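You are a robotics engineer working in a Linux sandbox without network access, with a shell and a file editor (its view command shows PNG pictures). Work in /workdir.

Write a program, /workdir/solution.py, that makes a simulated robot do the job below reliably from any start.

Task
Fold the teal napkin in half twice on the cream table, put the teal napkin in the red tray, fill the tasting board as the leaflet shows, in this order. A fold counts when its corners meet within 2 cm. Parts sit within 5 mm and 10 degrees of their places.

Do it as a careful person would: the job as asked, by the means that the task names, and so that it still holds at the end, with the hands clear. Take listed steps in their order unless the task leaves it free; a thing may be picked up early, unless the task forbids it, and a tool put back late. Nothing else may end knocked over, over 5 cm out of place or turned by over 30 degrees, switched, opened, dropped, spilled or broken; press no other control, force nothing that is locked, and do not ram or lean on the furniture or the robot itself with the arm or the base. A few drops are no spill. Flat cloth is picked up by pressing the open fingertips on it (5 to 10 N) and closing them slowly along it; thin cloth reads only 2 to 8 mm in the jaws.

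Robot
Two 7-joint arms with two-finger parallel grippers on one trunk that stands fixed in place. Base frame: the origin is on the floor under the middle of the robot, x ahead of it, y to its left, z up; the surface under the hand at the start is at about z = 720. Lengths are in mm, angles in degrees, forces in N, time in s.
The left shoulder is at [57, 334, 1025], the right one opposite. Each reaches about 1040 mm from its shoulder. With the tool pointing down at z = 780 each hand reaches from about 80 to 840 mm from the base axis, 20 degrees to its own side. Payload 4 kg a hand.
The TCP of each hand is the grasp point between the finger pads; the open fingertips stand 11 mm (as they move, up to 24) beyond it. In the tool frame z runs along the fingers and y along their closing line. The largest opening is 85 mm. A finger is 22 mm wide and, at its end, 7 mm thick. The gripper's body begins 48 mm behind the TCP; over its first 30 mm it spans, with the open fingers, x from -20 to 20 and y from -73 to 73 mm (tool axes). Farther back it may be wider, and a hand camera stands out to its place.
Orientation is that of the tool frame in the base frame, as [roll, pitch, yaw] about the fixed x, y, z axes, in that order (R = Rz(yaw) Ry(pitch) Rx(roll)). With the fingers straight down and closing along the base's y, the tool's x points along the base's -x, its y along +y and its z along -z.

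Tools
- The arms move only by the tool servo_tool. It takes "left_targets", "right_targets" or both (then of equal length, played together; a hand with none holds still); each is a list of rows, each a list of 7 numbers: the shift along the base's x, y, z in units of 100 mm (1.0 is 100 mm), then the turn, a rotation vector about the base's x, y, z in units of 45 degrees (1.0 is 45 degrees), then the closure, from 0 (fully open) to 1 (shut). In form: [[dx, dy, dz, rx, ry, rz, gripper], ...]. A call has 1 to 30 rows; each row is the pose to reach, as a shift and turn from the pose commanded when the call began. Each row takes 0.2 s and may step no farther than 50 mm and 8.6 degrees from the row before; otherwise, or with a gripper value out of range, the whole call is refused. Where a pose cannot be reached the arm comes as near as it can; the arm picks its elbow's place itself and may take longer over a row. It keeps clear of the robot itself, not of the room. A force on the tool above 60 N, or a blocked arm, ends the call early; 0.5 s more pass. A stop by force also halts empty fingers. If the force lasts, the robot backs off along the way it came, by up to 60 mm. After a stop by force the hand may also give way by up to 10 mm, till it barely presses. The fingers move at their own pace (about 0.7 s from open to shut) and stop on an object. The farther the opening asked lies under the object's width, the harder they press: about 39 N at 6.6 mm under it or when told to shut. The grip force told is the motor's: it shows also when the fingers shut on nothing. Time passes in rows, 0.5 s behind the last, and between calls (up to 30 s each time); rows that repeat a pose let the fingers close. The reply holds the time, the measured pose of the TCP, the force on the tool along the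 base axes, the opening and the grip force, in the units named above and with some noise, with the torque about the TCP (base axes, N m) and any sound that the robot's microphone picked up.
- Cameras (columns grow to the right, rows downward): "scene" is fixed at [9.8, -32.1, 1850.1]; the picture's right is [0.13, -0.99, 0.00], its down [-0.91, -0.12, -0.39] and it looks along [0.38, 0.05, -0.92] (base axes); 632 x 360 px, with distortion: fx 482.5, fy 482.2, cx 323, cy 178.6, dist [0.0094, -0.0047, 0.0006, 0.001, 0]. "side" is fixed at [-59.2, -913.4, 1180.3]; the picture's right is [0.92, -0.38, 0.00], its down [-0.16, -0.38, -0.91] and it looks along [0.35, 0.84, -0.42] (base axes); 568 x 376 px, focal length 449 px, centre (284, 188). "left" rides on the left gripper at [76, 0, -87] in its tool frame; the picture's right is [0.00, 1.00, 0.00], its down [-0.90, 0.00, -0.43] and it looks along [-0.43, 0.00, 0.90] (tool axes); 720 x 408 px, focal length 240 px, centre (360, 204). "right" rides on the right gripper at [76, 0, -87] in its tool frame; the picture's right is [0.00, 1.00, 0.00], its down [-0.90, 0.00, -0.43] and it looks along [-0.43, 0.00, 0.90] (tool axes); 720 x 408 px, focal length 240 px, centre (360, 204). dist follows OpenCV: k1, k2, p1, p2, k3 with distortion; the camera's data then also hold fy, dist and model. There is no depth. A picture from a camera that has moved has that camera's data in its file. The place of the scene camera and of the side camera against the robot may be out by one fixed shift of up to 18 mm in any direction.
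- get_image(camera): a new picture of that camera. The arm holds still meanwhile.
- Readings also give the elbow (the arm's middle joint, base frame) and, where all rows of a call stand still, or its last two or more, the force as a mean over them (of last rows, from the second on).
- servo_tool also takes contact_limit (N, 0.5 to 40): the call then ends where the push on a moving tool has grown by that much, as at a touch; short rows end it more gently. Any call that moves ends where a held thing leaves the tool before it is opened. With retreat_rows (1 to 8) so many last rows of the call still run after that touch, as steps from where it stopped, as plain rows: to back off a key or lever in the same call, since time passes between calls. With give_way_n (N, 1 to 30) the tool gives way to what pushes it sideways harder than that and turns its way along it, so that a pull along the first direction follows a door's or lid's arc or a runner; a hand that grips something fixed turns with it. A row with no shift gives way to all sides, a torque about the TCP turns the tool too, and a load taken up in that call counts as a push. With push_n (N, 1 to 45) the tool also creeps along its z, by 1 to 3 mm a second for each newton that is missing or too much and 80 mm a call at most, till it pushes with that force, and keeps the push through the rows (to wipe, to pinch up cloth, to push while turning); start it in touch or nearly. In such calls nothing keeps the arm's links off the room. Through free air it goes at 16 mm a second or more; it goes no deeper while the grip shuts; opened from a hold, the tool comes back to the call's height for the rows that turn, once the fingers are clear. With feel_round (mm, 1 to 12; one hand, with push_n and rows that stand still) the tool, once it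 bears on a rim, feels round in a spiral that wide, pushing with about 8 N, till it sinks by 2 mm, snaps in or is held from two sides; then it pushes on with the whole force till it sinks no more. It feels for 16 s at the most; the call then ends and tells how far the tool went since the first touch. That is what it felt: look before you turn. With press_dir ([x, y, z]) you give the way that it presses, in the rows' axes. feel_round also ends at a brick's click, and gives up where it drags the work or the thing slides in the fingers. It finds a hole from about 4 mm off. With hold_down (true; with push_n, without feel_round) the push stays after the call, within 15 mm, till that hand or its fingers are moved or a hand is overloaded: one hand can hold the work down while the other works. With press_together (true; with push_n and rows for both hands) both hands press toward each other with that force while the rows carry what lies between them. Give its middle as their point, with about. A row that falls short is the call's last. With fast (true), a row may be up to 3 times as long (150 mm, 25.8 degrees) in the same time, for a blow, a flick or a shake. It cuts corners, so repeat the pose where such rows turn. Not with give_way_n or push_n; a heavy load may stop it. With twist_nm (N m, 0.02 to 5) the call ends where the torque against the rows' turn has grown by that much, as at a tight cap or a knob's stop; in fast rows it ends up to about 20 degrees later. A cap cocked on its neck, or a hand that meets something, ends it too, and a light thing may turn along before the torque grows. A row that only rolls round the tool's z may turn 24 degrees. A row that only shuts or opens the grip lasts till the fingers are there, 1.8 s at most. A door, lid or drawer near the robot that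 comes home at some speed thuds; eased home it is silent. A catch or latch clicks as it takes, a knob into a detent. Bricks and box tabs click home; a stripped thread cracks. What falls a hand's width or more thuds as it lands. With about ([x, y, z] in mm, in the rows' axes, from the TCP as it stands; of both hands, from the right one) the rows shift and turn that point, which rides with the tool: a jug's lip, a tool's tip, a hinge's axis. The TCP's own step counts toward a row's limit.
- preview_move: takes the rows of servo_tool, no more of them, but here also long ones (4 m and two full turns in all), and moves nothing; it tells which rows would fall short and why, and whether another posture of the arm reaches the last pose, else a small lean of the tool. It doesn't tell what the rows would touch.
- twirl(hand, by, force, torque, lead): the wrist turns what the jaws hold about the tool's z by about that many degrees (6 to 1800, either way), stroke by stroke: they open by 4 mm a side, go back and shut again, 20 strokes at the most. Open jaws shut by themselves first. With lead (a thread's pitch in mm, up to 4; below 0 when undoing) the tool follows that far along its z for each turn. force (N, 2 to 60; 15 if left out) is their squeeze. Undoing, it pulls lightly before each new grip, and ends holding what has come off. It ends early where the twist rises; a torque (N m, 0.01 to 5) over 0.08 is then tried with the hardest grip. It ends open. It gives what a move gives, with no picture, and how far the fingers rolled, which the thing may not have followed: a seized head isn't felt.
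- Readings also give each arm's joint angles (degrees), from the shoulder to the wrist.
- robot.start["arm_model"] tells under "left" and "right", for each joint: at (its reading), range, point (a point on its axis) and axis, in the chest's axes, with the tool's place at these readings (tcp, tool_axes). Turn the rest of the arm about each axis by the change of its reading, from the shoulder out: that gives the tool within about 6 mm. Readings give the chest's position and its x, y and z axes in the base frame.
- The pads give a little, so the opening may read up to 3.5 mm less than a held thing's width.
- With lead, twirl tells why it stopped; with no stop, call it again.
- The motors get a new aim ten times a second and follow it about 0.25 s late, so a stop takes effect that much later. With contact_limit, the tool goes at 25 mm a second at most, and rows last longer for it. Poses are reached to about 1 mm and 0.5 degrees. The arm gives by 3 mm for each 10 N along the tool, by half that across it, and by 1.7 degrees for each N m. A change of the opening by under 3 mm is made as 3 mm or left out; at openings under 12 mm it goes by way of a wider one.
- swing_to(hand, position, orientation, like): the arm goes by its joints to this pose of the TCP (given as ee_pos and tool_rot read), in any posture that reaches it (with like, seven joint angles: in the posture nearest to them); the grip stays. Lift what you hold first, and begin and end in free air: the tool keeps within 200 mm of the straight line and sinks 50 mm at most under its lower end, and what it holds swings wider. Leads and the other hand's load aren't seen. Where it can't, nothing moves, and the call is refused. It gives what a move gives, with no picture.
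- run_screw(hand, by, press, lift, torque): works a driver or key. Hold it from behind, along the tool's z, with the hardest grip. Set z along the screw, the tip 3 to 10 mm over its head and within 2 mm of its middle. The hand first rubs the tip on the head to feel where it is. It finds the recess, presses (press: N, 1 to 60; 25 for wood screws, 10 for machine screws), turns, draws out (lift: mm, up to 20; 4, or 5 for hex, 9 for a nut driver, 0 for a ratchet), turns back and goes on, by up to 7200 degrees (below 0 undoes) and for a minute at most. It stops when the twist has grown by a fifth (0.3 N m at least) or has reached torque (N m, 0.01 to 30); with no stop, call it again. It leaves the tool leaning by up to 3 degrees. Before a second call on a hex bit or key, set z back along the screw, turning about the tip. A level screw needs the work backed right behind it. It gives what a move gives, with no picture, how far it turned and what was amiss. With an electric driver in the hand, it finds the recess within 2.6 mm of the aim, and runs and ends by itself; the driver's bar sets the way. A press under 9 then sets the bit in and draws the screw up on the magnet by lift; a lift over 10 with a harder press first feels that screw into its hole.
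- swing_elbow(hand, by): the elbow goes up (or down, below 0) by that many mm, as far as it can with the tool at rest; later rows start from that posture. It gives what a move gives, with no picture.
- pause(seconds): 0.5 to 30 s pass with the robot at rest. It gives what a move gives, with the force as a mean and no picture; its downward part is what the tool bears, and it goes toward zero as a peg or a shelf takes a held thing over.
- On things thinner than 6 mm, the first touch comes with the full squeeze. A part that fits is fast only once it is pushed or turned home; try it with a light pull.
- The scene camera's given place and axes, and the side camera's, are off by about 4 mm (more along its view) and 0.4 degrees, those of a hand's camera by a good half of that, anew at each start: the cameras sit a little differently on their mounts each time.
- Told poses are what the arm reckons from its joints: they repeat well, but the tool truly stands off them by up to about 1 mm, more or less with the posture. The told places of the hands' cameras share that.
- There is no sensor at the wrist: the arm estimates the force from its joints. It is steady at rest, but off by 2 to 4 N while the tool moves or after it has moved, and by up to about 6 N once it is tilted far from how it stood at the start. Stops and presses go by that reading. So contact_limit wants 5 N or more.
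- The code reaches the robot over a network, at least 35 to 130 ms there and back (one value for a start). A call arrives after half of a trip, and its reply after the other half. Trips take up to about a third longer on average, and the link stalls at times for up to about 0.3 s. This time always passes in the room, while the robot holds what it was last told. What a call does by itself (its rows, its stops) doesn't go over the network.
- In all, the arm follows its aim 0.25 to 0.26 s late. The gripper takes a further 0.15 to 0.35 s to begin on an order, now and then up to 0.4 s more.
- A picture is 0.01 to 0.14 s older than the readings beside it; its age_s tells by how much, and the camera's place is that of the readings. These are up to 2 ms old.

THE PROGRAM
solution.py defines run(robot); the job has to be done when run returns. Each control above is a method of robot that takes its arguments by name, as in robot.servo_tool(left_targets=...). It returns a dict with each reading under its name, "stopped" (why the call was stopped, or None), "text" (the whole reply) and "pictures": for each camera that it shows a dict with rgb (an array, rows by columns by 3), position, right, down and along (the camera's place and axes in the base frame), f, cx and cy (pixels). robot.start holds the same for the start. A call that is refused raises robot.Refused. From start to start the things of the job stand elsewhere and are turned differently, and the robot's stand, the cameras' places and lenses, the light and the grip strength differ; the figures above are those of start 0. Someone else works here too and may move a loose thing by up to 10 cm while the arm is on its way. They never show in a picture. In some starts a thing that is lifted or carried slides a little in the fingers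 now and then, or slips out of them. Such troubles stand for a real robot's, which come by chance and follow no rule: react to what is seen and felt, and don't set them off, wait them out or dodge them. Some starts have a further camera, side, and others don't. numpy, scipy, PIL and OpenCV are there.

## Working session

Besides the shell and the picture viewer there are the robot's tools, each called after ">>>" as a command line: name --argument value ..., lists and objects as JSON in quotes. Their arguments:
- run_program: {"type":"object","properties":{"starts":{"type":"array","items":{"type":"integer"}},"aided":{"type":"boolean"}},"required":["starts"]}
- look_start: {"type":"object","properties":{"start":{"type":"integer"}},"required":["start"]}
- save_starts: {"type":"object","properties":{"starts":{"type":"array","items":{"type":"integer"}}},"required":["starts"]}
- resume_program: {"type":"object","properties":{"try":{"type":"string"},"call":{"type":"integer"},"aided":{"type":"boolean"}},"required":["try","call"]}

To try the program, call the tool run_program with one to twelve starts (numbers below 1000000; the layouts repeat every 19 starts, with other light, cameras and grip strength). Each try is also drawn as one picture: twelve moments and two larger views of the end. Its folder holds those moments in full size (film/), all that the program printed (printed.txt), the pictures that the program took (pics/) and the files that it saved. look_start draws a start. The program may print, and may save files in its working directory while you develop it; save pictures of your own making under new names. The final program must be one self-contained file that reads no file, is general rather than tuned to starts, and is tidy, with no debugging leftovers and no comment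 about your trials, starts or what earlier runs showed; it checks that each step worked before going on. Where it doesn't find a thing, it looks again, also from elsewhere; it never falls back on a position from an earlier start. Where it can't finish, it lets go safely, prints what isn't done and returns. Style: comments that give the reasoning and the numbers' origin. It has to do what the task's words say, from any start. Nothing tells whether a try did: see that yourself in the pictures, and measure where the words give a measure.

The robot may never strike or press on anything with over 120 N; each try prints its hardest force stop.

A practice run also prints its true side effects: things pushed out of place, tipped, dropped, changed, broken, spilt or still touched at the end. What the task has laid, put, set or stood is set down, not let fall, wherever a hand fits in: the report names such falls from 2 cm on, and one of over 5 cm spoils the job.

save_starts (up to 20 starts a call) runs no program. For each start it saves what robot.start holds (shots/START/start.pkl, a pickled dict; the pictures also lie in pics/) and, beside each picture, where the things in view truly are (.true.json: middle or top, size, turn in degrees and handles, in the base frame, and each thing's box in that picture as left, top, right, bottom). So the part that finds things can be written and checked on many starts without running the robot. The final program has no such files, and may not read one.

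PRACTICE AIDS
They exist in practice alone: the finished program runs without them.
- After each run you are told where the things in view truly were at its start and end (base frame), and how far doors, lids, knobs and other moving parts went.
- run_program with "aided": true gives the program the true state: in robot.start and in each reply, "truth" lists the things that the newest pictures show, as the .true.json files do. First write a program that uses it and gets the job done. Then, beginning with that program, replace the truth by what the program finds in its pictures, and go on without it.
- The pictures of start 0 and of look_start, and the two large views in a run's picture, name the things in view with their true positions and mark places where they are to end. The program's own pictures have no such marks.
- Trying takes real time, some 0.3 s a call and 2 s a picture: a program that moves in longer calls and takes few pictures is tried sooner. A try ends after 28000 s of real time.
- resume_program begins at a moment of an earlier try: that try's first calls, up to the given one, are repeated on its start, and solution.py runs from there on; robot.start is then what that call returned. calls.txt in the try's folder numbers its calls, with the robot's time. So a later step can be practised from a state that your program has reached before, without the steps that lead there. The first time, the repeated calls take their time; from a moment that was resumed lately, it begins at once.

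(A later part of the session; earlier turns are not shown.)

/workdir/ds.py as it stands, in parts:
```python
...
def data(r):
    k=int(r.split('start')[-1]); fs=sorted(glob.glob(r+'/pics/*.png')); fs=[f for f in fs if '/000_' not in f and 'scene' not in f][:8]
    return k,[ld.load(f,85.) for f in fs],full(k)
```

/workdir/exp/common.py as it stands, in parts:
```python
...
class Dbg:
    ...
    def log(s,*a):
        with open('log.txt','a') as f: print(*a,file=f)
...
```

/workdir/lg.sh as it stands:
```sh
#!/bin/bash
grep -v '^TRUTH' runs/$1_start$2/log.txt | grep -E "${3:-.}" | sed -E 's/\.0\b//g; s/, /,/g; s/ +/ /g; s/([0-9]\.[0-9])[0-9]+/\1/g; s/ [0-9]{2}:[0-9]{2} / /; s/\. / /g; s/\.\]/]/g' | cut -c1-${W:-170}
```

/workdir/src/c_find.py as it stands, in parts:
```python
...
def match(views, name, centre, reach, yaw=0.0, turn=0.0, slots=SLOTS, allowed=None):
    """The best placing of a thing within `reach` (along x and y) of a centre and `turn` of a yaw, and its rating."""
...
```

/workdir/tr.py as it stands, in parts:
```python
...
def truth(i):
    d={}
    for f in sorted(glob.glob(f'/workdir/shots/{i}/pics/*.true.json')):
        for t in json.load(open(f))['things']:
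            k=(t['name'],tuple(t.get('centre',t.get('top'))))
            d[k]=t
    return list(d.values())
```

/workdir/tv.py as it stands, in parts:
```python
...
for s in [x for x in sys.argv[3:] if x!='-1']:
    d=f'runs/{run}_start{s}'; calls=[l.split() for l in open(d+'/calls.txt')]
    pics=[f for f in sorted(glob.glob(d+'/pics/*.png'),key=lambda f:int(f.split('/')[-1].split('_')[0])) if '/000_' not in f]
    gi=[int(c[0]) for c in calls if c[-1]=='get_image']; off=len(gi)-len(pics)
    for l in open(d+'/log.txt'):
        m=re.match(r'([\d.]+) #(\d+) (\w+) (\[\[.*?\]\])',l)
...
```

```bash
cd /workdir && for s in 0 27 10 13 20; do echo "== $s"; W=210 ./lg.sh 032 $s | grep -v "found\|area" | awk '/FLAT/{p=1} p||/SETBACK|GIVEUP|END|spot/'; done
```

```text
== 0
spot [ 450 -155]
FLAT 193.7 57:44
213 #94 pulled [[309,-318,721],[288,-11,724],[602,7,721],[621,-308,722]] d 308 315 316 312 x 438 446 top 727 open 1
225.2 #99 look [[307,-316,722],[288,-11,722],[601,6,721],[614,-304,722]] d 306 313 310 307 x 436 438 top 727 open 0.9
 pinch right [ 458.4 -294 743 ] -87 [ 0 -0] op 46 w 2 37.6
236.6 #105 pinched [[323,-322,722],[288,-18,722],[601,1,721],[596,-314,722]] d 306 314 315 273 x 426 427 top 739 open 0.9
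 pinch left [444.5 -16.5 743 ] 93 [-0 -0] op 46 w 2 38.2
248.5 #111 pinched [[320,-317,721],[306,-10,722],[583,6,721],[597,-309,722]] d 307 277 315 277 x 417 417 top 739 open 0.9
253.3 #114 hang [[307,-312,744],[306,-4,745],[320,0,742],[326,-312,744]] d 308 15 312 19 x 312 309 top 900 open 0.0
257 #116 down [[364,-308,721],[367,-2,724],[373,2,724],[373,-313,721]] d 306 7 315 10 x 310 311 top 755 open 0.4
269.2 #121 look [[364,-309,721],[368,-2,724],[374,2,724],[373,-313,721]] d 307 7 315 10 x 311 311 top 736 open 0.4
279 #126 creased [[365,-308,721],[369,-2,724],[374,2,724],[373,-313,721]] d 306 6 315 9 x 310 311 top 733 open 0.4
290.1 #133 look [[590,-253,722],[289,-218,724],[286,-212,724],[596,-246,721]] d 303 7 312 9 x 307 308 top 734 open 0.5
 pinch right [ 440.2 -213.5 744.9] -276 [ 1 13] op 48 w 5.6 4.2
311.2 #141 pinched [[571,-268,721],[312,-240,723],[306,-235,724],[577,-262,721]] d 261 8 272 8 x 267 266 top 746 open 0.4
 pinch left [452 -98.5 744.2] 264 [ -1 -13] op 48 w 2.4 38.9
329.8 #149 pinched [[574,-249,721],[316,-220,723],[311,-221,723],[583,-241,721]] d 260 5 273 12 x 264 268 top 750 open 0.4
334.6 #152 hang [[328,-238,765],[308,-214,757],[321,-219,751],[334,-201,729]] d 32 15 31 52 x 25 40 top 907 open 0.0
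338.3 #154 down [[413,-253,722],[392,-229,725],[389,-232,724],[378,-211,723]] d 32 4 24 55 x 32 23 top 763 open 0.2
358 #162 look [[413,-253,722],[391,-229,725],[388,-232,724],[378,-211,723]] d 33 4 23 55 x 33 22 top 747 open 0.2
FOLDED 358
379.2 #174 look [[413,-253,722],[391,-229,725],[388,-232,724],[378,-211,723]] d 33 4 23 55 x 33 22 top 747 open 0.2
391.4 #181 look [[271,-145,722],[291,-119,724],[287,-116,724],[306,-103,723]] d 33 5 23 55 x 33 22 top 746 open 0.2
391.4 #181 staged [[271,-145,722],[291,-119,724],[287,-116,724],[306,-103,723]] d 33 5 23 55 x 33 22 top 746 open 0.2
 turn -81 left 0 [-2 -1]
 pinch right [ 372.1 -245.7 744.9] -84 [-0 0] op 46 w 2.4 38.6
406 #188 drawn [[302,-358,730],[324,-350,731],[321,-347,731],[341,-327,727]] d 23 4 29 50 x 22 29 top 755 open 0.2
414.4 #194 look [[302,-358,727],[321,-352,730],[318,-348,730],[341,-327,727]] d 20 5 31 50 x 19 32 top 748 open 0.2
END 414.4 02:56
== 27
spot [ 450 -185]
FLAT 199 58:09
233.1 #99 pulled [[306,-355,727],[284,-46,721],[597,-50,721],[607,-357,729]] d 310 313 307 301 x 422 448 top 729 open 0.9
245.6 #104 look [[302,-349,727],[285,-43,721],[593,-51,721],[590,-344,729]] d 307 308 293 288 x 417 429 top 729 open 0.9
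 pinch right [ 448.2 -335.1 743 ] -88 [-0 0] op 46 w 2.1 17.9
256.6 #110 pinched [[315,-354,727],[285,-46,721],[593,-51,721],[575,-353,729]] d 310 308 303 260 x 411 422 top 737 open 0.8
 pinch left [438.7 -63.4 742.8] 92 [0 0] op 46 w 2.1 23.7
269.2 #116 pinched [[310,-352,726],[305,-40,721],[577,-45,721],[575,-349,729]] d 312 272 304 265 x 407 410 top 738 open 0.8
274.3 #119 hang [[306,-335,744],[310,-24,745],[314,-30,745],[322,-332,752]] d 311 7 302 18 x 305 308 top 899 open 0.1
278 #121 down [[367,-336,727],[368,-24,721],[373,-30,721],[388,-329,721]] d 312 8 299 23 x 306 306 top 754 open 0.4
290.9 #126 look [[367,-335,727],[368,-24,721],[373,-30,721],[388,-329,721]] d 311 8 299 23 x 305 306 top 736 open 0.4
300.8 #131 creased [[367,-335,728],[367,-24,721],[373,-30,721],[388,-329,721]] d 311 8 299 23 x 305 306 top 735 open 0.4
312.1 #138 look [[591,-278,730],[285,-249,721],[292,-244,721],[597,-269,721]] d 308 9 306 14 x 301 313 top 736 open 0.5
 pinch right [ 439.9 -243.4 745.1] -275 [ 1 13] op 48 w 2.3 18.8
334.1 #146 pinched [[568,-296,728],[318,-271,723],[312,-268,723],[577,-287,721]] d 251 7 266 15 x 258 260 top 744 open 0.4
 pinch left [ 450.2 -131.2 743.9] 265 [ -1 -13] op 48 w 2.8 23.9
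355.9 #154 pinched [[570,-283,729],[313,-249,723],[305,-245,722],[579,-273,721]] d 259 9 275 16 x 268 267 top 746 open 0.4
360.9 #157 hang [[347,-257,752],[313,-241,753],[337,-195,728],[342,-215,734]] d 38 58 21 46 x 67 43 top 906 open 0.0
364.7 #159 down [[406,-271,723],[386,-246,725],[372,-216,729],[386,-229,728]] d 32 33 19 47 x 65 17 top 762 open 0.2
385.1 #167 look [[406,-271,724],[388,-247,724],[372,-217,729],[387,-229,727]] d 30 34 19 46 x 64 18 top 749 open 0.2
FOLDED 385.1
405.9 #179 look [[411,-269,724],[391,-246,724],[373,-217,729],[388,-228,727]] d 30 34 19 47 x 65 18 top 750 open 0.2
418 #186 look [[355,-123,722],[370,-98,725],[392,-71,729],[386,-89,727]] d 29 35 19 46 x 64 18 top 749 open 0.2
418 #186 staged [[355,-123,722],[370,-98,725],[392,-71,729],[386,-89,727]] d 29 35 19 46 x 64 18 top 749 open 0.2
 turn -73 left -7 [-8 -5]
 pinch right [ 475.7 -208.6 744.1] -74 [0 0] op 46 w 6 14
433.3 #193 drawn [[390,-331,725],[447,-311,727],[434,-281,733],[425,-299,731]] d 60 33 20 48 x 67 25 top 761 open 0.2
447.2 #199 look [[392,-333,725],[436,-316,728],[434,-284,733],[426,-301,731]] d 47 32 19 47 x 65 18 top 756 open 0.2
END 447.2 04:25
== 10
spot [ 520.6 -175 ]
SETBACK no hand can get at the napkin there
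FLAT 234.3 59:00
253.9 #114 pulled [[661,-12,726],[692,-327,721],[381,-338,727],[353,-33,730]] d 317 311 306 309 x 430 449 top 730 open 1
266.2 #119 look [[659,-14,727],[682,-322,721],[379,-337,727],[353,-33,730]] d 309 303 305 307 x 427 438 top 730 open 0.9
 pinch right [ 528 -313.4 743 ] -85 [-0 0] op 46 w 2 38
282.4 #125 pinched [[661,-16,725],[665,-331,721],[392,-342,727],[353,-39,730]] d 315 273 306 309 x 423 427 top 738 open 0.9
 pinch left [504.2 -39.7 742.7] 95 [0 0] op 46 w 2 33.3
294.4 #131 pinched [[639,-10,726],[667,-324,721],[389,-339,726],[369,-31,730]] d 315 278 309 271 x 413 418 top 740 open 0.9
299.4 #134 hang [[400,-19,745],[406,-330,746],[385,-327,743],[375,-20,748]] d 311 21 307 25 x 308 312 top 899 open 0.0
303.1 #136 down [[444,-21,721],[451,-335,721],[438,-329,728],[434,-20,729]] d 314 16 309 13 x 308 316 top 754 open 0.4
315.9 #141 look [[444,-21,721],[451,-335,721],[438,-329,728],[434,-20,729]] d 314 16 309 13 x 308 316 top 737 open 0.5
325.7 #146 creased [[446,-18,721],[455,-334,721],[442,-326,728],[438,-19,730]] d 316 17 307 12 x 308 316 top 734 open 0.5
336.8 #153 look [[360,-228,721],[675,-238,721],[666,-250,728],[361,-236,730]] d 315 17 305 12 x 307 314 top 735 open 0.5
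 pinch right [ 511.7 -224.3 744.8] -272 [ 0 13] op 48 w 2.6 37.6
359.2 #161 pinched [[376,-244,721],[645,-256,721],[636,-267,727],[378,-253,729]] d 269 15 258 12 x 261 267 top 740 open 0.4
 pinch left [ 514.7 -110.1 744.4] 269 [ -1 -13] op 48 w 2.6 38.2
381.3 #169 pinched [[372,-223,721],[649,-243,721],[643,-255,727],[374,-228,730]] d 278 15 270 10 x 273 276 top 740 open 0.4
386.2 #172 hang [[384,-188,754],[409,-233,746],[426,-240,753],[359,-201,768]] d 52 20 79 31 x 67 63 top 904 open 0.1
389.9 #174 down [[453,-200,722],[454,-232,724],[469,-250,721],[462,-209,732]] d 32 24 43 16 x 53 26 top 769 open 0.2
409.4 #182 look [[452,-200,722],[452,-232,724],[468,-249,721],[460,-209,732]] d 32 24 42 16 x 52 26 top 761 open 0.2
FOLDED 409.4
428.2 #194 look [[452,-200,722],[452,-232,724],[468,-249,721],[460,-209,732]] d 32 24 42 16 x 52 26 top 761 open 0.2
437.4 #201 look [[438,-314,722],[440,-345,724],[456,-362,721],[446,-323,732]] d 31 24 42 16 x 51 24 top 753 open 0.2
437.4 #201 staged [[438,-314,722],[440,-345,724],[456,-362,721],[446,-323,732]] d 31 24 42 16 x 51 24 top 753 open 0.2
 turn 2 left 0 [-2 -1]
 pinch right [ 578 -273.6 744.6] -183 [ 0 -0] op 46 w 2.6 37.4
459 #208 drawn [[669,-320,727],[672,-349,729],[684,-364,725],[678,-328,736]] d 29 20 38 15 x 47 23 top 759 open 0.2
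470.6 #214 look [[668,-324,726],[672,-349,727],[687,-362,725],[676,-332,737]] d 25 20 34 16 x 42 20 top 750 open 0.2
END 470.6 05:18
== 13
spot [ 450 -170]
FLAT 215.6 57:58
243.8 #114 pulled [[313,-332,725],[282,-26,721],[599,-15,721],[626,-328,728]] d 308 317 314 313 x 427 458 top 728 open 0.9
256 #119 look [[310,-328,724],[282,-25,721],[595,-16,721],[613,-320,721]] d 304 313 305 303 x 423 443 top 726 open 0.9
 pinch right [ 456.1 -309.8 743.2] -86 [-0 -0] op 46 w 2 27.8
267.3 #125 pinched [[322,-333,724],[281,-30,721],[595,-16,721],[594,-329,721]] d 306 314 313 272 x 418 433 top 737 open 0.9
 pinch left [437.2 -36.4 742.8] 94 [-0 -0] op 46 w 2.5 5.5
283.7 #131 pinched [[320,-332,724],[297,-22,721],[576,-10,721],[595,-323,721]] d 311 279 314 275 x 411 424 top 738 open 0.8
288.6 #134 hang [[306,-323,744],[313,-13,742],[314,-14,741],[310,-323,744]] d 310 2 309 4 x 309 310 top 899 open 0.0
292.6 #136 down [[365,-324,726],[361,-13,721],[366,-16,721],[374,-329,721]] d 311 6 313 11 x 308 316 top 754 open 0.4
305.3 #141 look [[365,-324,726],[361,-13,721],[366,-16,721],[375,-329,721]] d 311 6 313 12 x 308 316 top 736 open 0.5
315.2 #146 creased [[364,-323,726],[361,-13,722],[366,-16,722],[373,-329,721]] d 310 6 313 12 x 307 316 top 734 open 0.5
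326.3 #153 look [[592,-262,727],[286,-226,721],[289,-222,721],[599,-256,722]] d 308 5 312 10 x 306 314 top 734 open 0.5
 pinch right [ 437.5 -222.9 745 ] -277 [ 2 13] op 48 w 2.8 31.8
342.9 #161 pinched [[568,-277,723],[319,-248,721],[317,-244,721],[586,-264,721]] d 251 4 270 22 x 253 267 top 748 open 0.4
 pinch left [ 451.7 -107.4 744 ] 263 [ -1 -13] op 48 w 11.2 27.6
361 #169 pinched [[574,-264,722],[314,-235,721],[313,-232,721],[589,-248,721]] d 262 3 276 22 x 263 275 top 744 open 0.4
365.9 #172 hang [[331,-238,751],[313,-235,764],[312,-234,761],[332,-215,729]] d 22 3 42 32 x 22 45 top 907 open 0.0
369.6 #174 down [[393,-249,721],[391,-245,724],[390,-245,723],[385,-205,721]] d 5 1 40 45 x 5 41 top 763 open 0.2
390.3 #182 look [[393,-249,721],[389,-245,725],[389,-245,724],[385,-205,721]] d 7 1 40 45 x 6 40 top 741 open 0.2
FOLDED 390.3
411 #194 look [[396,-241,721],[393,-236,723],[393,-237,722],[386,-198,721]] d 6 1 40 44 x 5 39 top 741 open 0.2
422 #201 look [[228,-234,721],[220,-222,723],[220,-221,722],[242,-186,721]] d 15 1 41 50 x 15 42 top 752 open 0.2
422 #201 staged [[228,-234,721],[220,-222,723],[220,-221,722],[242,-186,721]] d 15 1 41 50 x 15 42 top 752 open 0.2
 turn -47 left -1 [-4 2]
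 pinch right [ 355 -262.1 744.9] -53 [0 0] op 46 w 2.5 7.2
442.5 #208 drawn [[356,-401,729],[363,-402,732],[349,-384,727],[360,-345,725]] d 8 23 41 56 x 18 58 top 752 open 0.2
452.4 #214 look [[353,-409,728],[358,-409,730],[344,-392,726],[356,-354,725]] d 5 22 40 55 x 19 55 top 747 open 0.2
END 452.4 03:37
== 20
spot [ 522.4 -175 ]
GIVEUP Limit()
END 288.3 00:01
```

```bash
cd /workdir && cat crop.py mont.py ld.py; ls runs/032_start0/pics | tail -32 | tr '\n' ' '; grep -n get_image runs/032_start0/calls.txt | tail -30 | tr '\n' ';'; ls runs/032_start0 runs/032_start0/film
```

```text
import sys,cv2,mont
cols,w,x0,y0,x1,y1=map(int,sys.argv[1:7]); ims=[]
for f in sys.argv[7:]:
    im=cv2.imread(f)[y0:y1,x0:x1]; im=cv2.resize(im,(w,int(w*(y1-y0)/(x1-x0))),interpolation=cv2.INTER_CUBIC)
    cv2.putText(im,f.split('/')[-3].split('start')[-1]+':'+f.split('/')[-1][:-4],(4,14),0,0.45,(0,0,255),1); ims.append(im)
mont.mont(ims,'/workdir/view/m.png',cols,w)
import sys,cv2,numpy as np,glob
def mont(files,out,cols=2,w=640):
    ims=[]
    for f in files:
        im=cv2.imread(f) if isinstance(f,str) else f
        im=cv2.resize(im,(w,int(im.shape[0]*w/im.shape[1])),interpolation=cv2.INTER_AREA)
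        if isinstance(f,str): cv2.putText(im,f.split('/')[-1][:-4],(4,14),0,0.45,(0,0,255),1)
        ims.append(im)
    h=max(i.shape[0] for i in ims)
    ims=[np.pad(i,((0,h-i.shape[0]),(0,0),(0,0))) for i in ims]
    while len(ims)%cols: ims.append(ims[0]*0)
    cv2.imwrite(out,np.vstack([np.hstack(ims[k:k+cols]) for k in range(0,len(ims),cols)]))
if __name__=='__main__':
    mont(sys.argv[3:],'/workdir/view/m.png',int(sys.argv[1]),int(sys.argv[2]))
import json, cv2, numpy as np
import solution as S
def load(f,opening=None):
    f=f[:-4] if f.endswith('.png') else f
    c=json.load(open(f+'.json')); c['rgb']=cv2.imread(f+'.png')[...,::-1].copy()
    return S.View(c,opening)
140_scene.json 140_scene.png 142_scene.json 142_scene.png 147_right.json 147_right.png 153_scene.json 153_scene.png 160_right.json 160_right.png 170_right.json 170_right.png 179_left.json 179_left.png 182_scene.json 182_scene.png 184_scene.json 184_scene.png 193_right.json 193_right.png 195_right.json 195_right.png 204_right.json 204_right.png 206_right.json 206_right.png 213_right.json 213_right.png 221_right.json 221_right.png 227_right.json 227_right.png 35:35 72.1 s get_image;37:37 75.8 s get_image;45:45 99.8 s get_image;49:49 111.3 s get_image;57:57 129.1 s get_image;62:62 142.9 s get_image;64:64 145.6 s get_image;71:71 161.3 s get_image;73:73 167.0 s get_image;85:85 193.8 s get_image;94:94 213.1 s get_image;99:99 225.2 s get_image;105:105 236.7 s get_image;111:111 248.6 s get_image;114:114 253.4 s get_image;116:116 257.1 s get_image;121:121 269.3 s get_image;126:126 279.0 s get_image;133:133 290.2 s get_image;141:141 311.3 s get_image;149:149 329.9 s get_image;152:152 334.7 s get_image;154:154 338.3 s get_image;162:162 358.0 s get_image;164:164 360.7 s get_image;172:172 377.0 s get_image;174:174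 379.3 s get_image;181:181 391.5 s get_image;188:188 406.1 s get_image;194:194 414.4 s get_image;runs/032_start0:
calls.txt
film
film.png
log.txt
pics
printed.txt
solution.py

runs/032_start0/film:
00_0s.png
01_29s.png
02_57s.png
03_87s.png
04_114s.png
05_137s.png
06_167s.png
07_213s.png
08_253s.png
09_296s.png
10_338s.png
11_414s.png
```

```bash
cd /workdir && cat > pk.py <<'E'
"""pictures of logged tags: pk.py RUN TAG[,TAG] [-n LAST] starts... -> prints files"""
import sys,re,glob
def files(run,s,tags):
    d=f'runs/{run}_start{s}'; calls=[l.split() for l in open(d+'/calls.txt')]
    pics=[f for f in sorted(glob.glob(d+'/pics/*.png'),key=lambda f:int(f.split('/')[-1].split('_')[0])) if '/000_' not in f]
    gi=[c for c in calls if c[-1]=='get_image']; off=len(gi)-len(pics); out=[]
    for l in open(d+'/log.txt'):
        m=re.match(r'\s*([\d.]+) (?:#\d+ )?(\w+)',l)
        if m and m[2] in tags:
            cand=[i for i,c in enumerate(gi) if float(c[1])<float(m[1])+0.8]
            out.append(pics[cand[-1]-off])
    return out
if __name__=='__main__':
    a=sys.argv[3:]; n=None
    if '-n' in a: i=a.index('-n'); n=int(a[i+1]); del a[i:i+2]
    for s in a:
        f=files(sys.argv[1],s,sys.argv[2].split(','))
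        print(*(f[-n:] if n else f))
E
python3 mont.py 4 400 $(python3 pk.py 032 pinched,hang,down -n 4 0 27 10 13)
```

```text
(no output)
```

View /workdir/view/m.png

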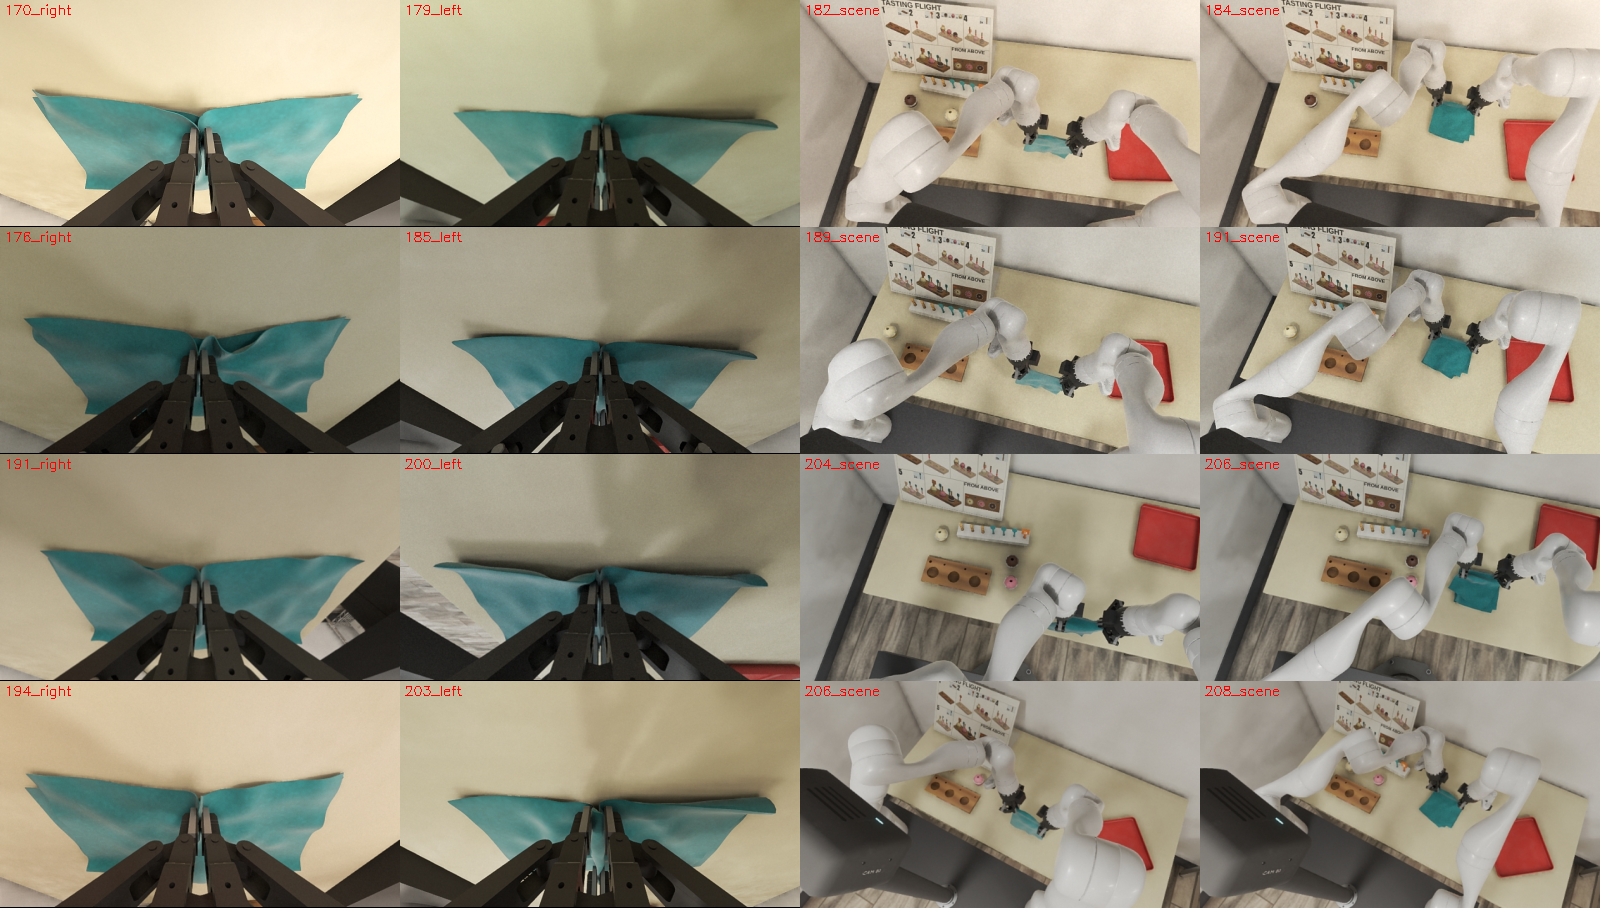

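```bash
cd /workdir && F=$(for s in 0 27 10 13; do python3 pk.py 032 FOLDED $s; done); python3 crop.py 4 400 260 60 460 260 $F; cp view/m.png view/a.png; python3 - <<'E'
import cv2,pk,numpy as np
ims=[]
for s,(x,y) in zip((0,27,10,13),((385,225),(385,210),(405,175),(400,190))):
    f=pk.files('032',s,['hang','down'])[-2:]
    for g,dx,dy in zip(f,(0,20),(0,-35)):
        im=cv2.imread(g); t=(im[...,0].astype(int)-im[...,2]>35); t[:120]=0
        n,l,st,c=cv2.connectedComponentsWithStats(t.astype(np.uint8)); k=1+np.argmax(st[1:,4]); x,y=c[k].astype(int)
        im=np.pad(im,((60,60),(60,60),(0,0)))[y:y+120,x:x+120]; ims.append(cv2.resize(im,(400,400),interpolation=cv2.INTER_CUBIC))
a=cv2.imread('view/a.png'); cv2.imwrite('view/m.png',np.vstack([np.hstack(ims[0::2]),np.hstack(ims[1::2]),a]))
E
```

```text
Traceback (most recent call last):
  File "/workdir/crop.py", line 6, in <module>
    mont.mont(ims,'/workdir/view/m.png',cols,w)
    ~~~~~~~~~^^^^^^^^^^^^^^^^^^^^^^^^^^^^^^^^^^
  File "/workdir/mont.py", line 9, in mont
    h=max(i.shape[0] for i in ims)
ValueError: max() iterable argument is empty
```

View /workdir/view/m.png

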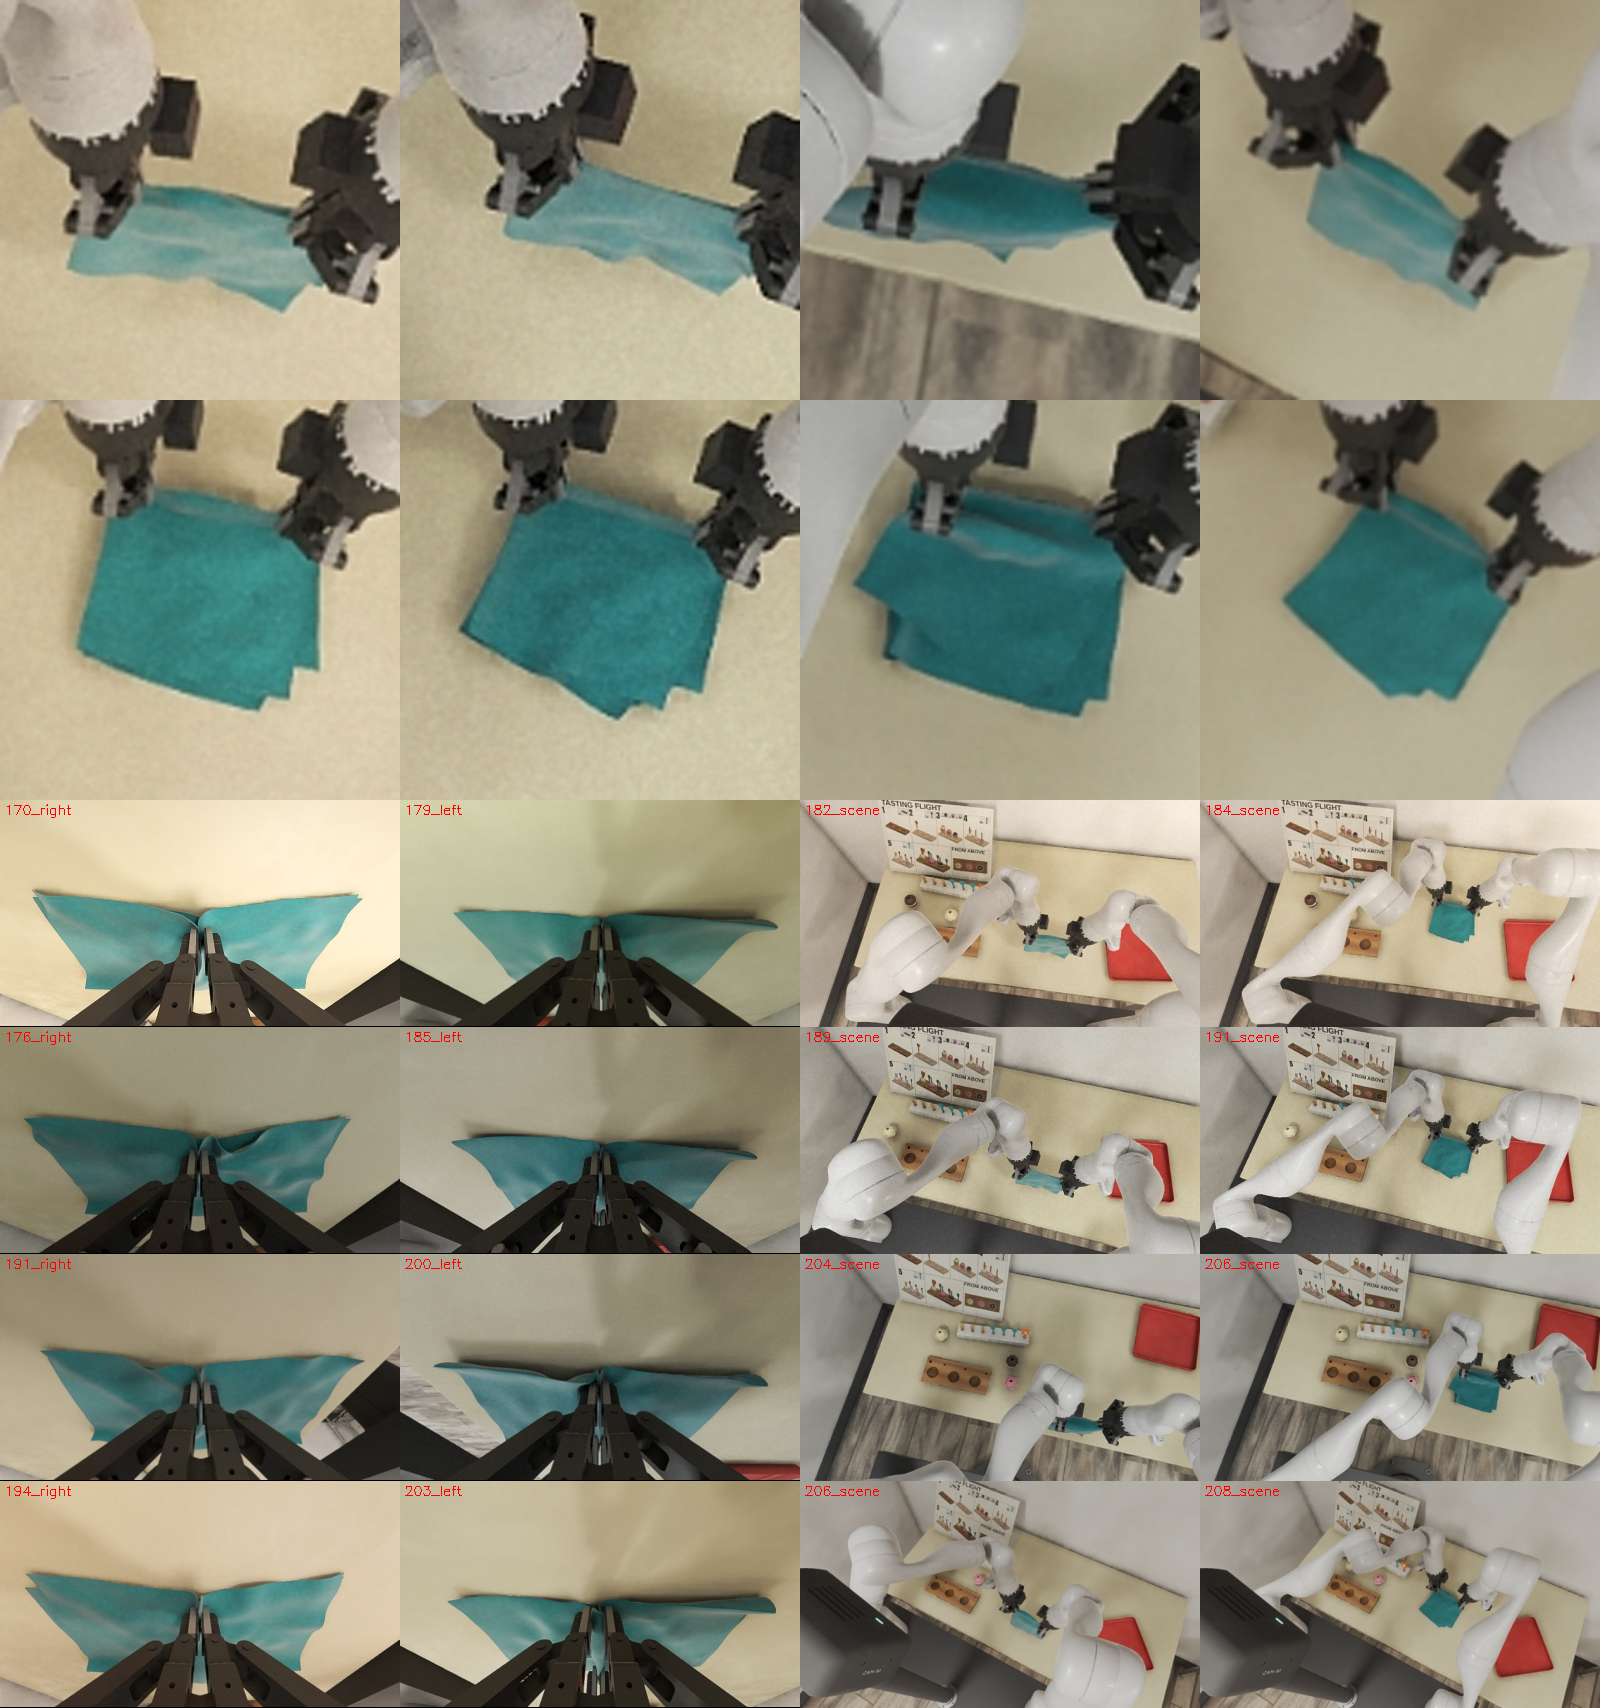

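```bash
cd /workdir && F=$(for s in 0 27 10 13; do python3 pk.py 032 pinched -n 2 $s; done); python3 crop.py 2 720 240 160 480 290 $F
```

```text
(no output)
```

View /workdir/view/m.png

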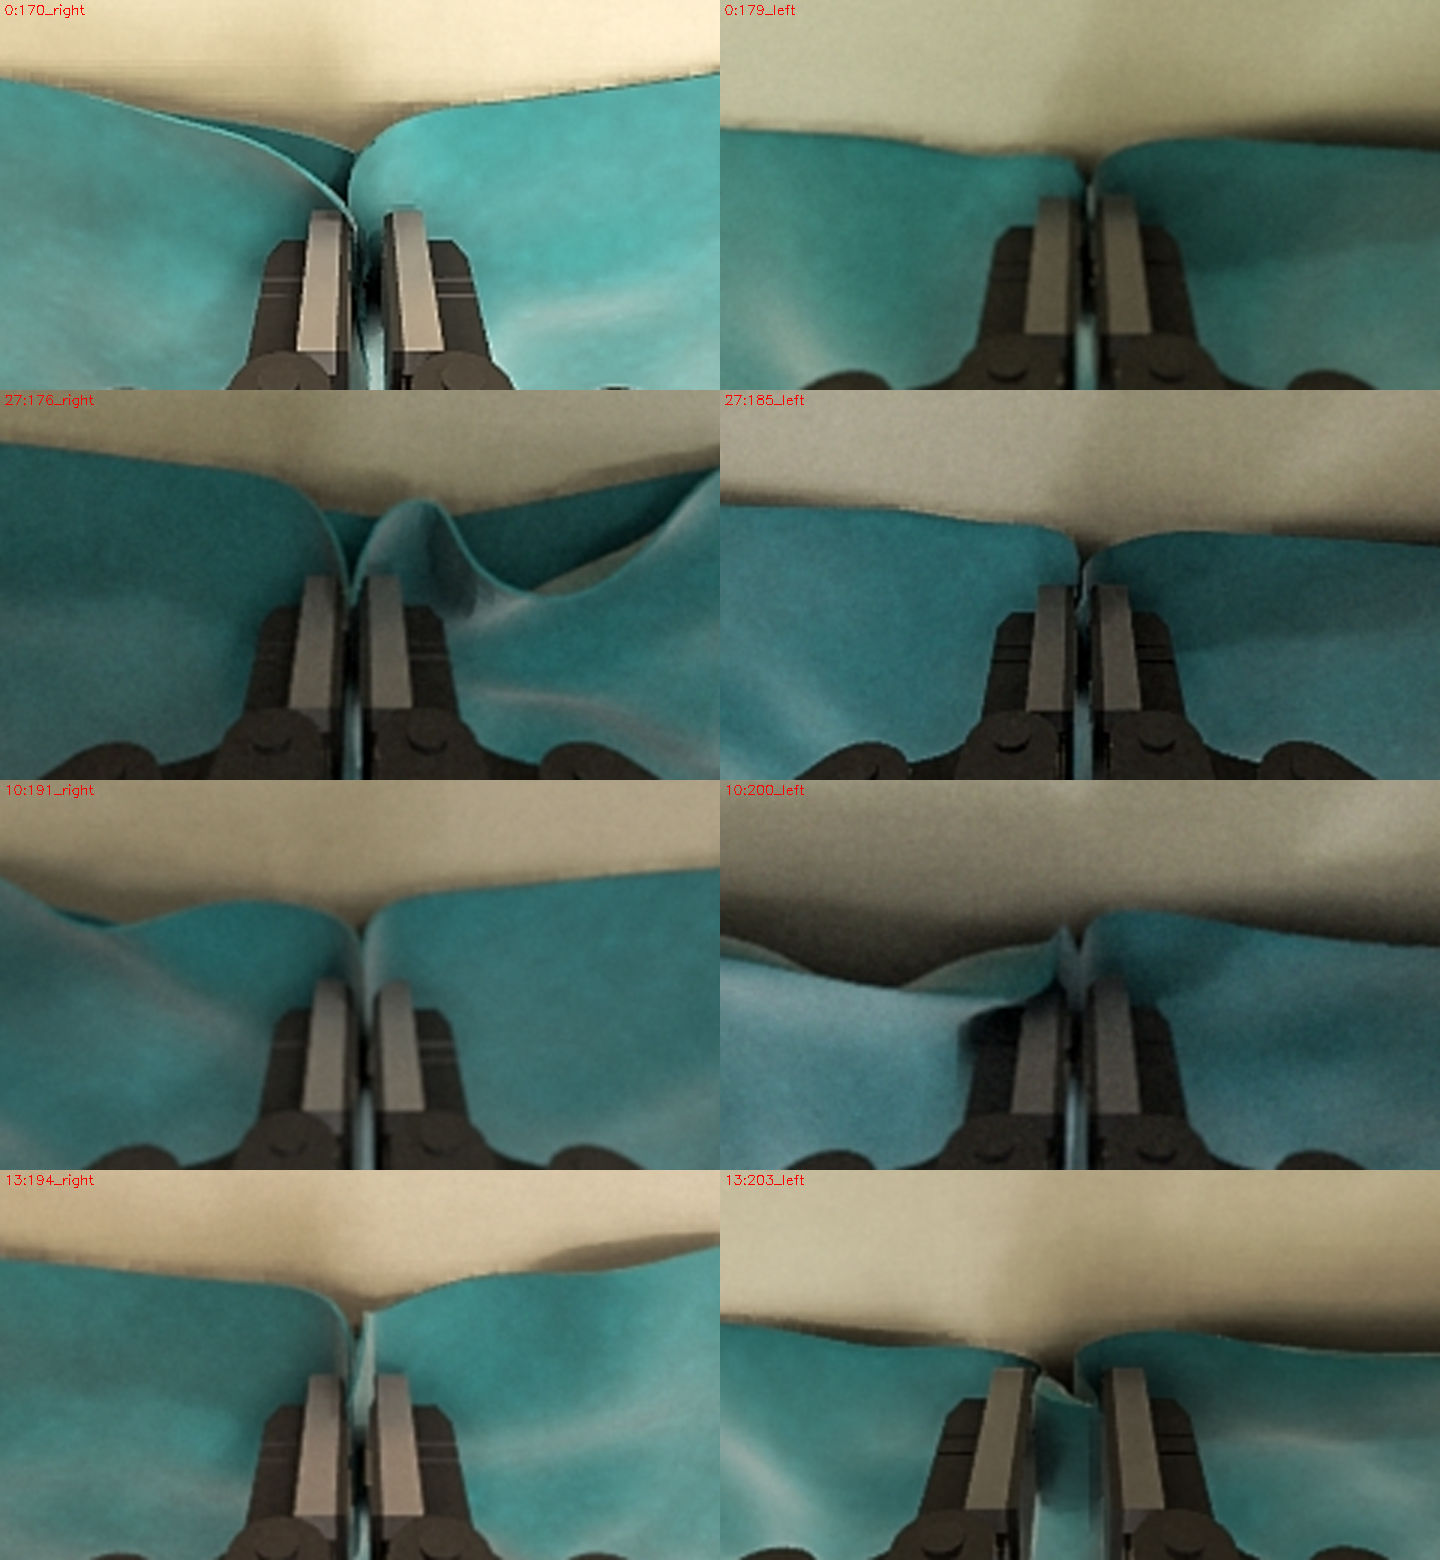

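```bash
cd /workdir && cat tr.py; python3 - <<'E'
import tr
for t in tr.truth(0): print(t['name'],{k:v for k,v in t.items() if k in('centre','top','yaw','size')})
E
grep lens runs/032_start{0,10,13,27}/log.txt; ls q; sed -n 128,136p runs/032_start0/calls.txt
```

```text
import json,glob
def truth(i):
    d={}
    for f in sorted(glob.glob(f'/workdir/shots/{i}/pics/*.true.json')):
        for t in json.load(open(f))['things']:
            k=(t['name'],tuple(t.get('centre',t.get('top'))))
            d[k]=t
    return list(d.values())
teal napkin {'centre': [493.0, -136.0, 740.0]}
cream table {'top': [505.0, -100.0, 720.0], 'size': [1290.0, 610.0], 'yaw': -90.0}
red tray {'top': [384.0, -403.0, 724.0], 'size': [224.0, 224.0], 'yaw': -84.0}
vanilla taster {'centre': [428.0, 224.0, 750.0], 'size': [49.0, 49.0, 60.0], 'yaw': 161.0}
wafer roll {'centre': [557.0, 356.0, 762.0], 'size': [10.0, 10.0, 70.0], 'yaw': -95.0}
gelato spoon {'centre': [547.0, 237.0, 771.0], 'size': [18.0, 6.0, 88.0], 'yaw': -95.0}
strawberry taster {'centre': [460.0, 82.0, 750.0], 'size': [49.0, 49.0, 60.0], 'yaw': -44.0}
wafer roll {'centre': [554.0, 317.0, 762.0], 'size': [10.0, 10.0, 70.0], 'yaw': -95.0}
gelato spoon {'centre': [543.0, 197.0, 771.0], 'size': [18.0, 6.0, 88.0], 'yaw': -95.0}
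chocolate taster {'centre': [466.0, 393.0, 750.0], 'size': [49.0, 49.0, 60.0], 'yaw': 99.0}
wafer roll {'centre': [550.0, 277.0, 762.0], 'size': [10.0, 10.0, 70.0], 'yaw': -95.0}
gelato spoon {'centre': [540.0, 157.0, 771.0], 'size': [18.0, 6.0, 88.0], 'yaw': -95.0}
table number {'centre': [536.0, 117.0, 771.0], 'size': [28.0, 9.0, 88.0], 'yaw': -95.0}
garnish rack {'centre': [547.0, 237.0, 734.0], 'size': [275.0, 50.0, 29.0], 'yaw': -95.0}
tasting leaflet {'centre': [699.0, 310.0, 853.0], 'size': [420.0, 193.0, 265.0], 'yaw': -90.0}
tasting board {'centre': [330.0, 225.0, 730.0], 'size': [245.0, 96.0, 20.0], 'yaw': -90.0}
runs/032_start0/log.txt:lens right [-0.2 -1.3 -0.4] 2 0.0
runs/032_start0/log.txt:lens left [-0.5  1.5  2.9] 8 0.2
runs/032_start10/log.txt:lens right [-0.7  1.9  0.6] 2 0.0
runs/032_start10/log.txt:lens left [0.3 1.8 3.1] 8 0.2
runs/032_start13/log.txt:lens right [1.3 0.8 0.3] 2 0.0
runs/032_start13/log.txt:lens left [2.1 1.3 4.8] 8 0.2
runs/032_start27/log.txt:lens right [0.9 4.  1.2] 2 0.0
runs/032_start27/log.txt:lens left [-0.4  1.3 -6.1] 6 0.2
128 282.1 s servo_tool
129 283.7 s servo_tool
130 286.9 s servo_tool
131 287.9 s servo_tool
132 290.1 s servo_tool
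133 290.2 s get_image
134 295.6 s servo_tool
135 298.0 s servo_tool
136 299.3 s servo_tool
```

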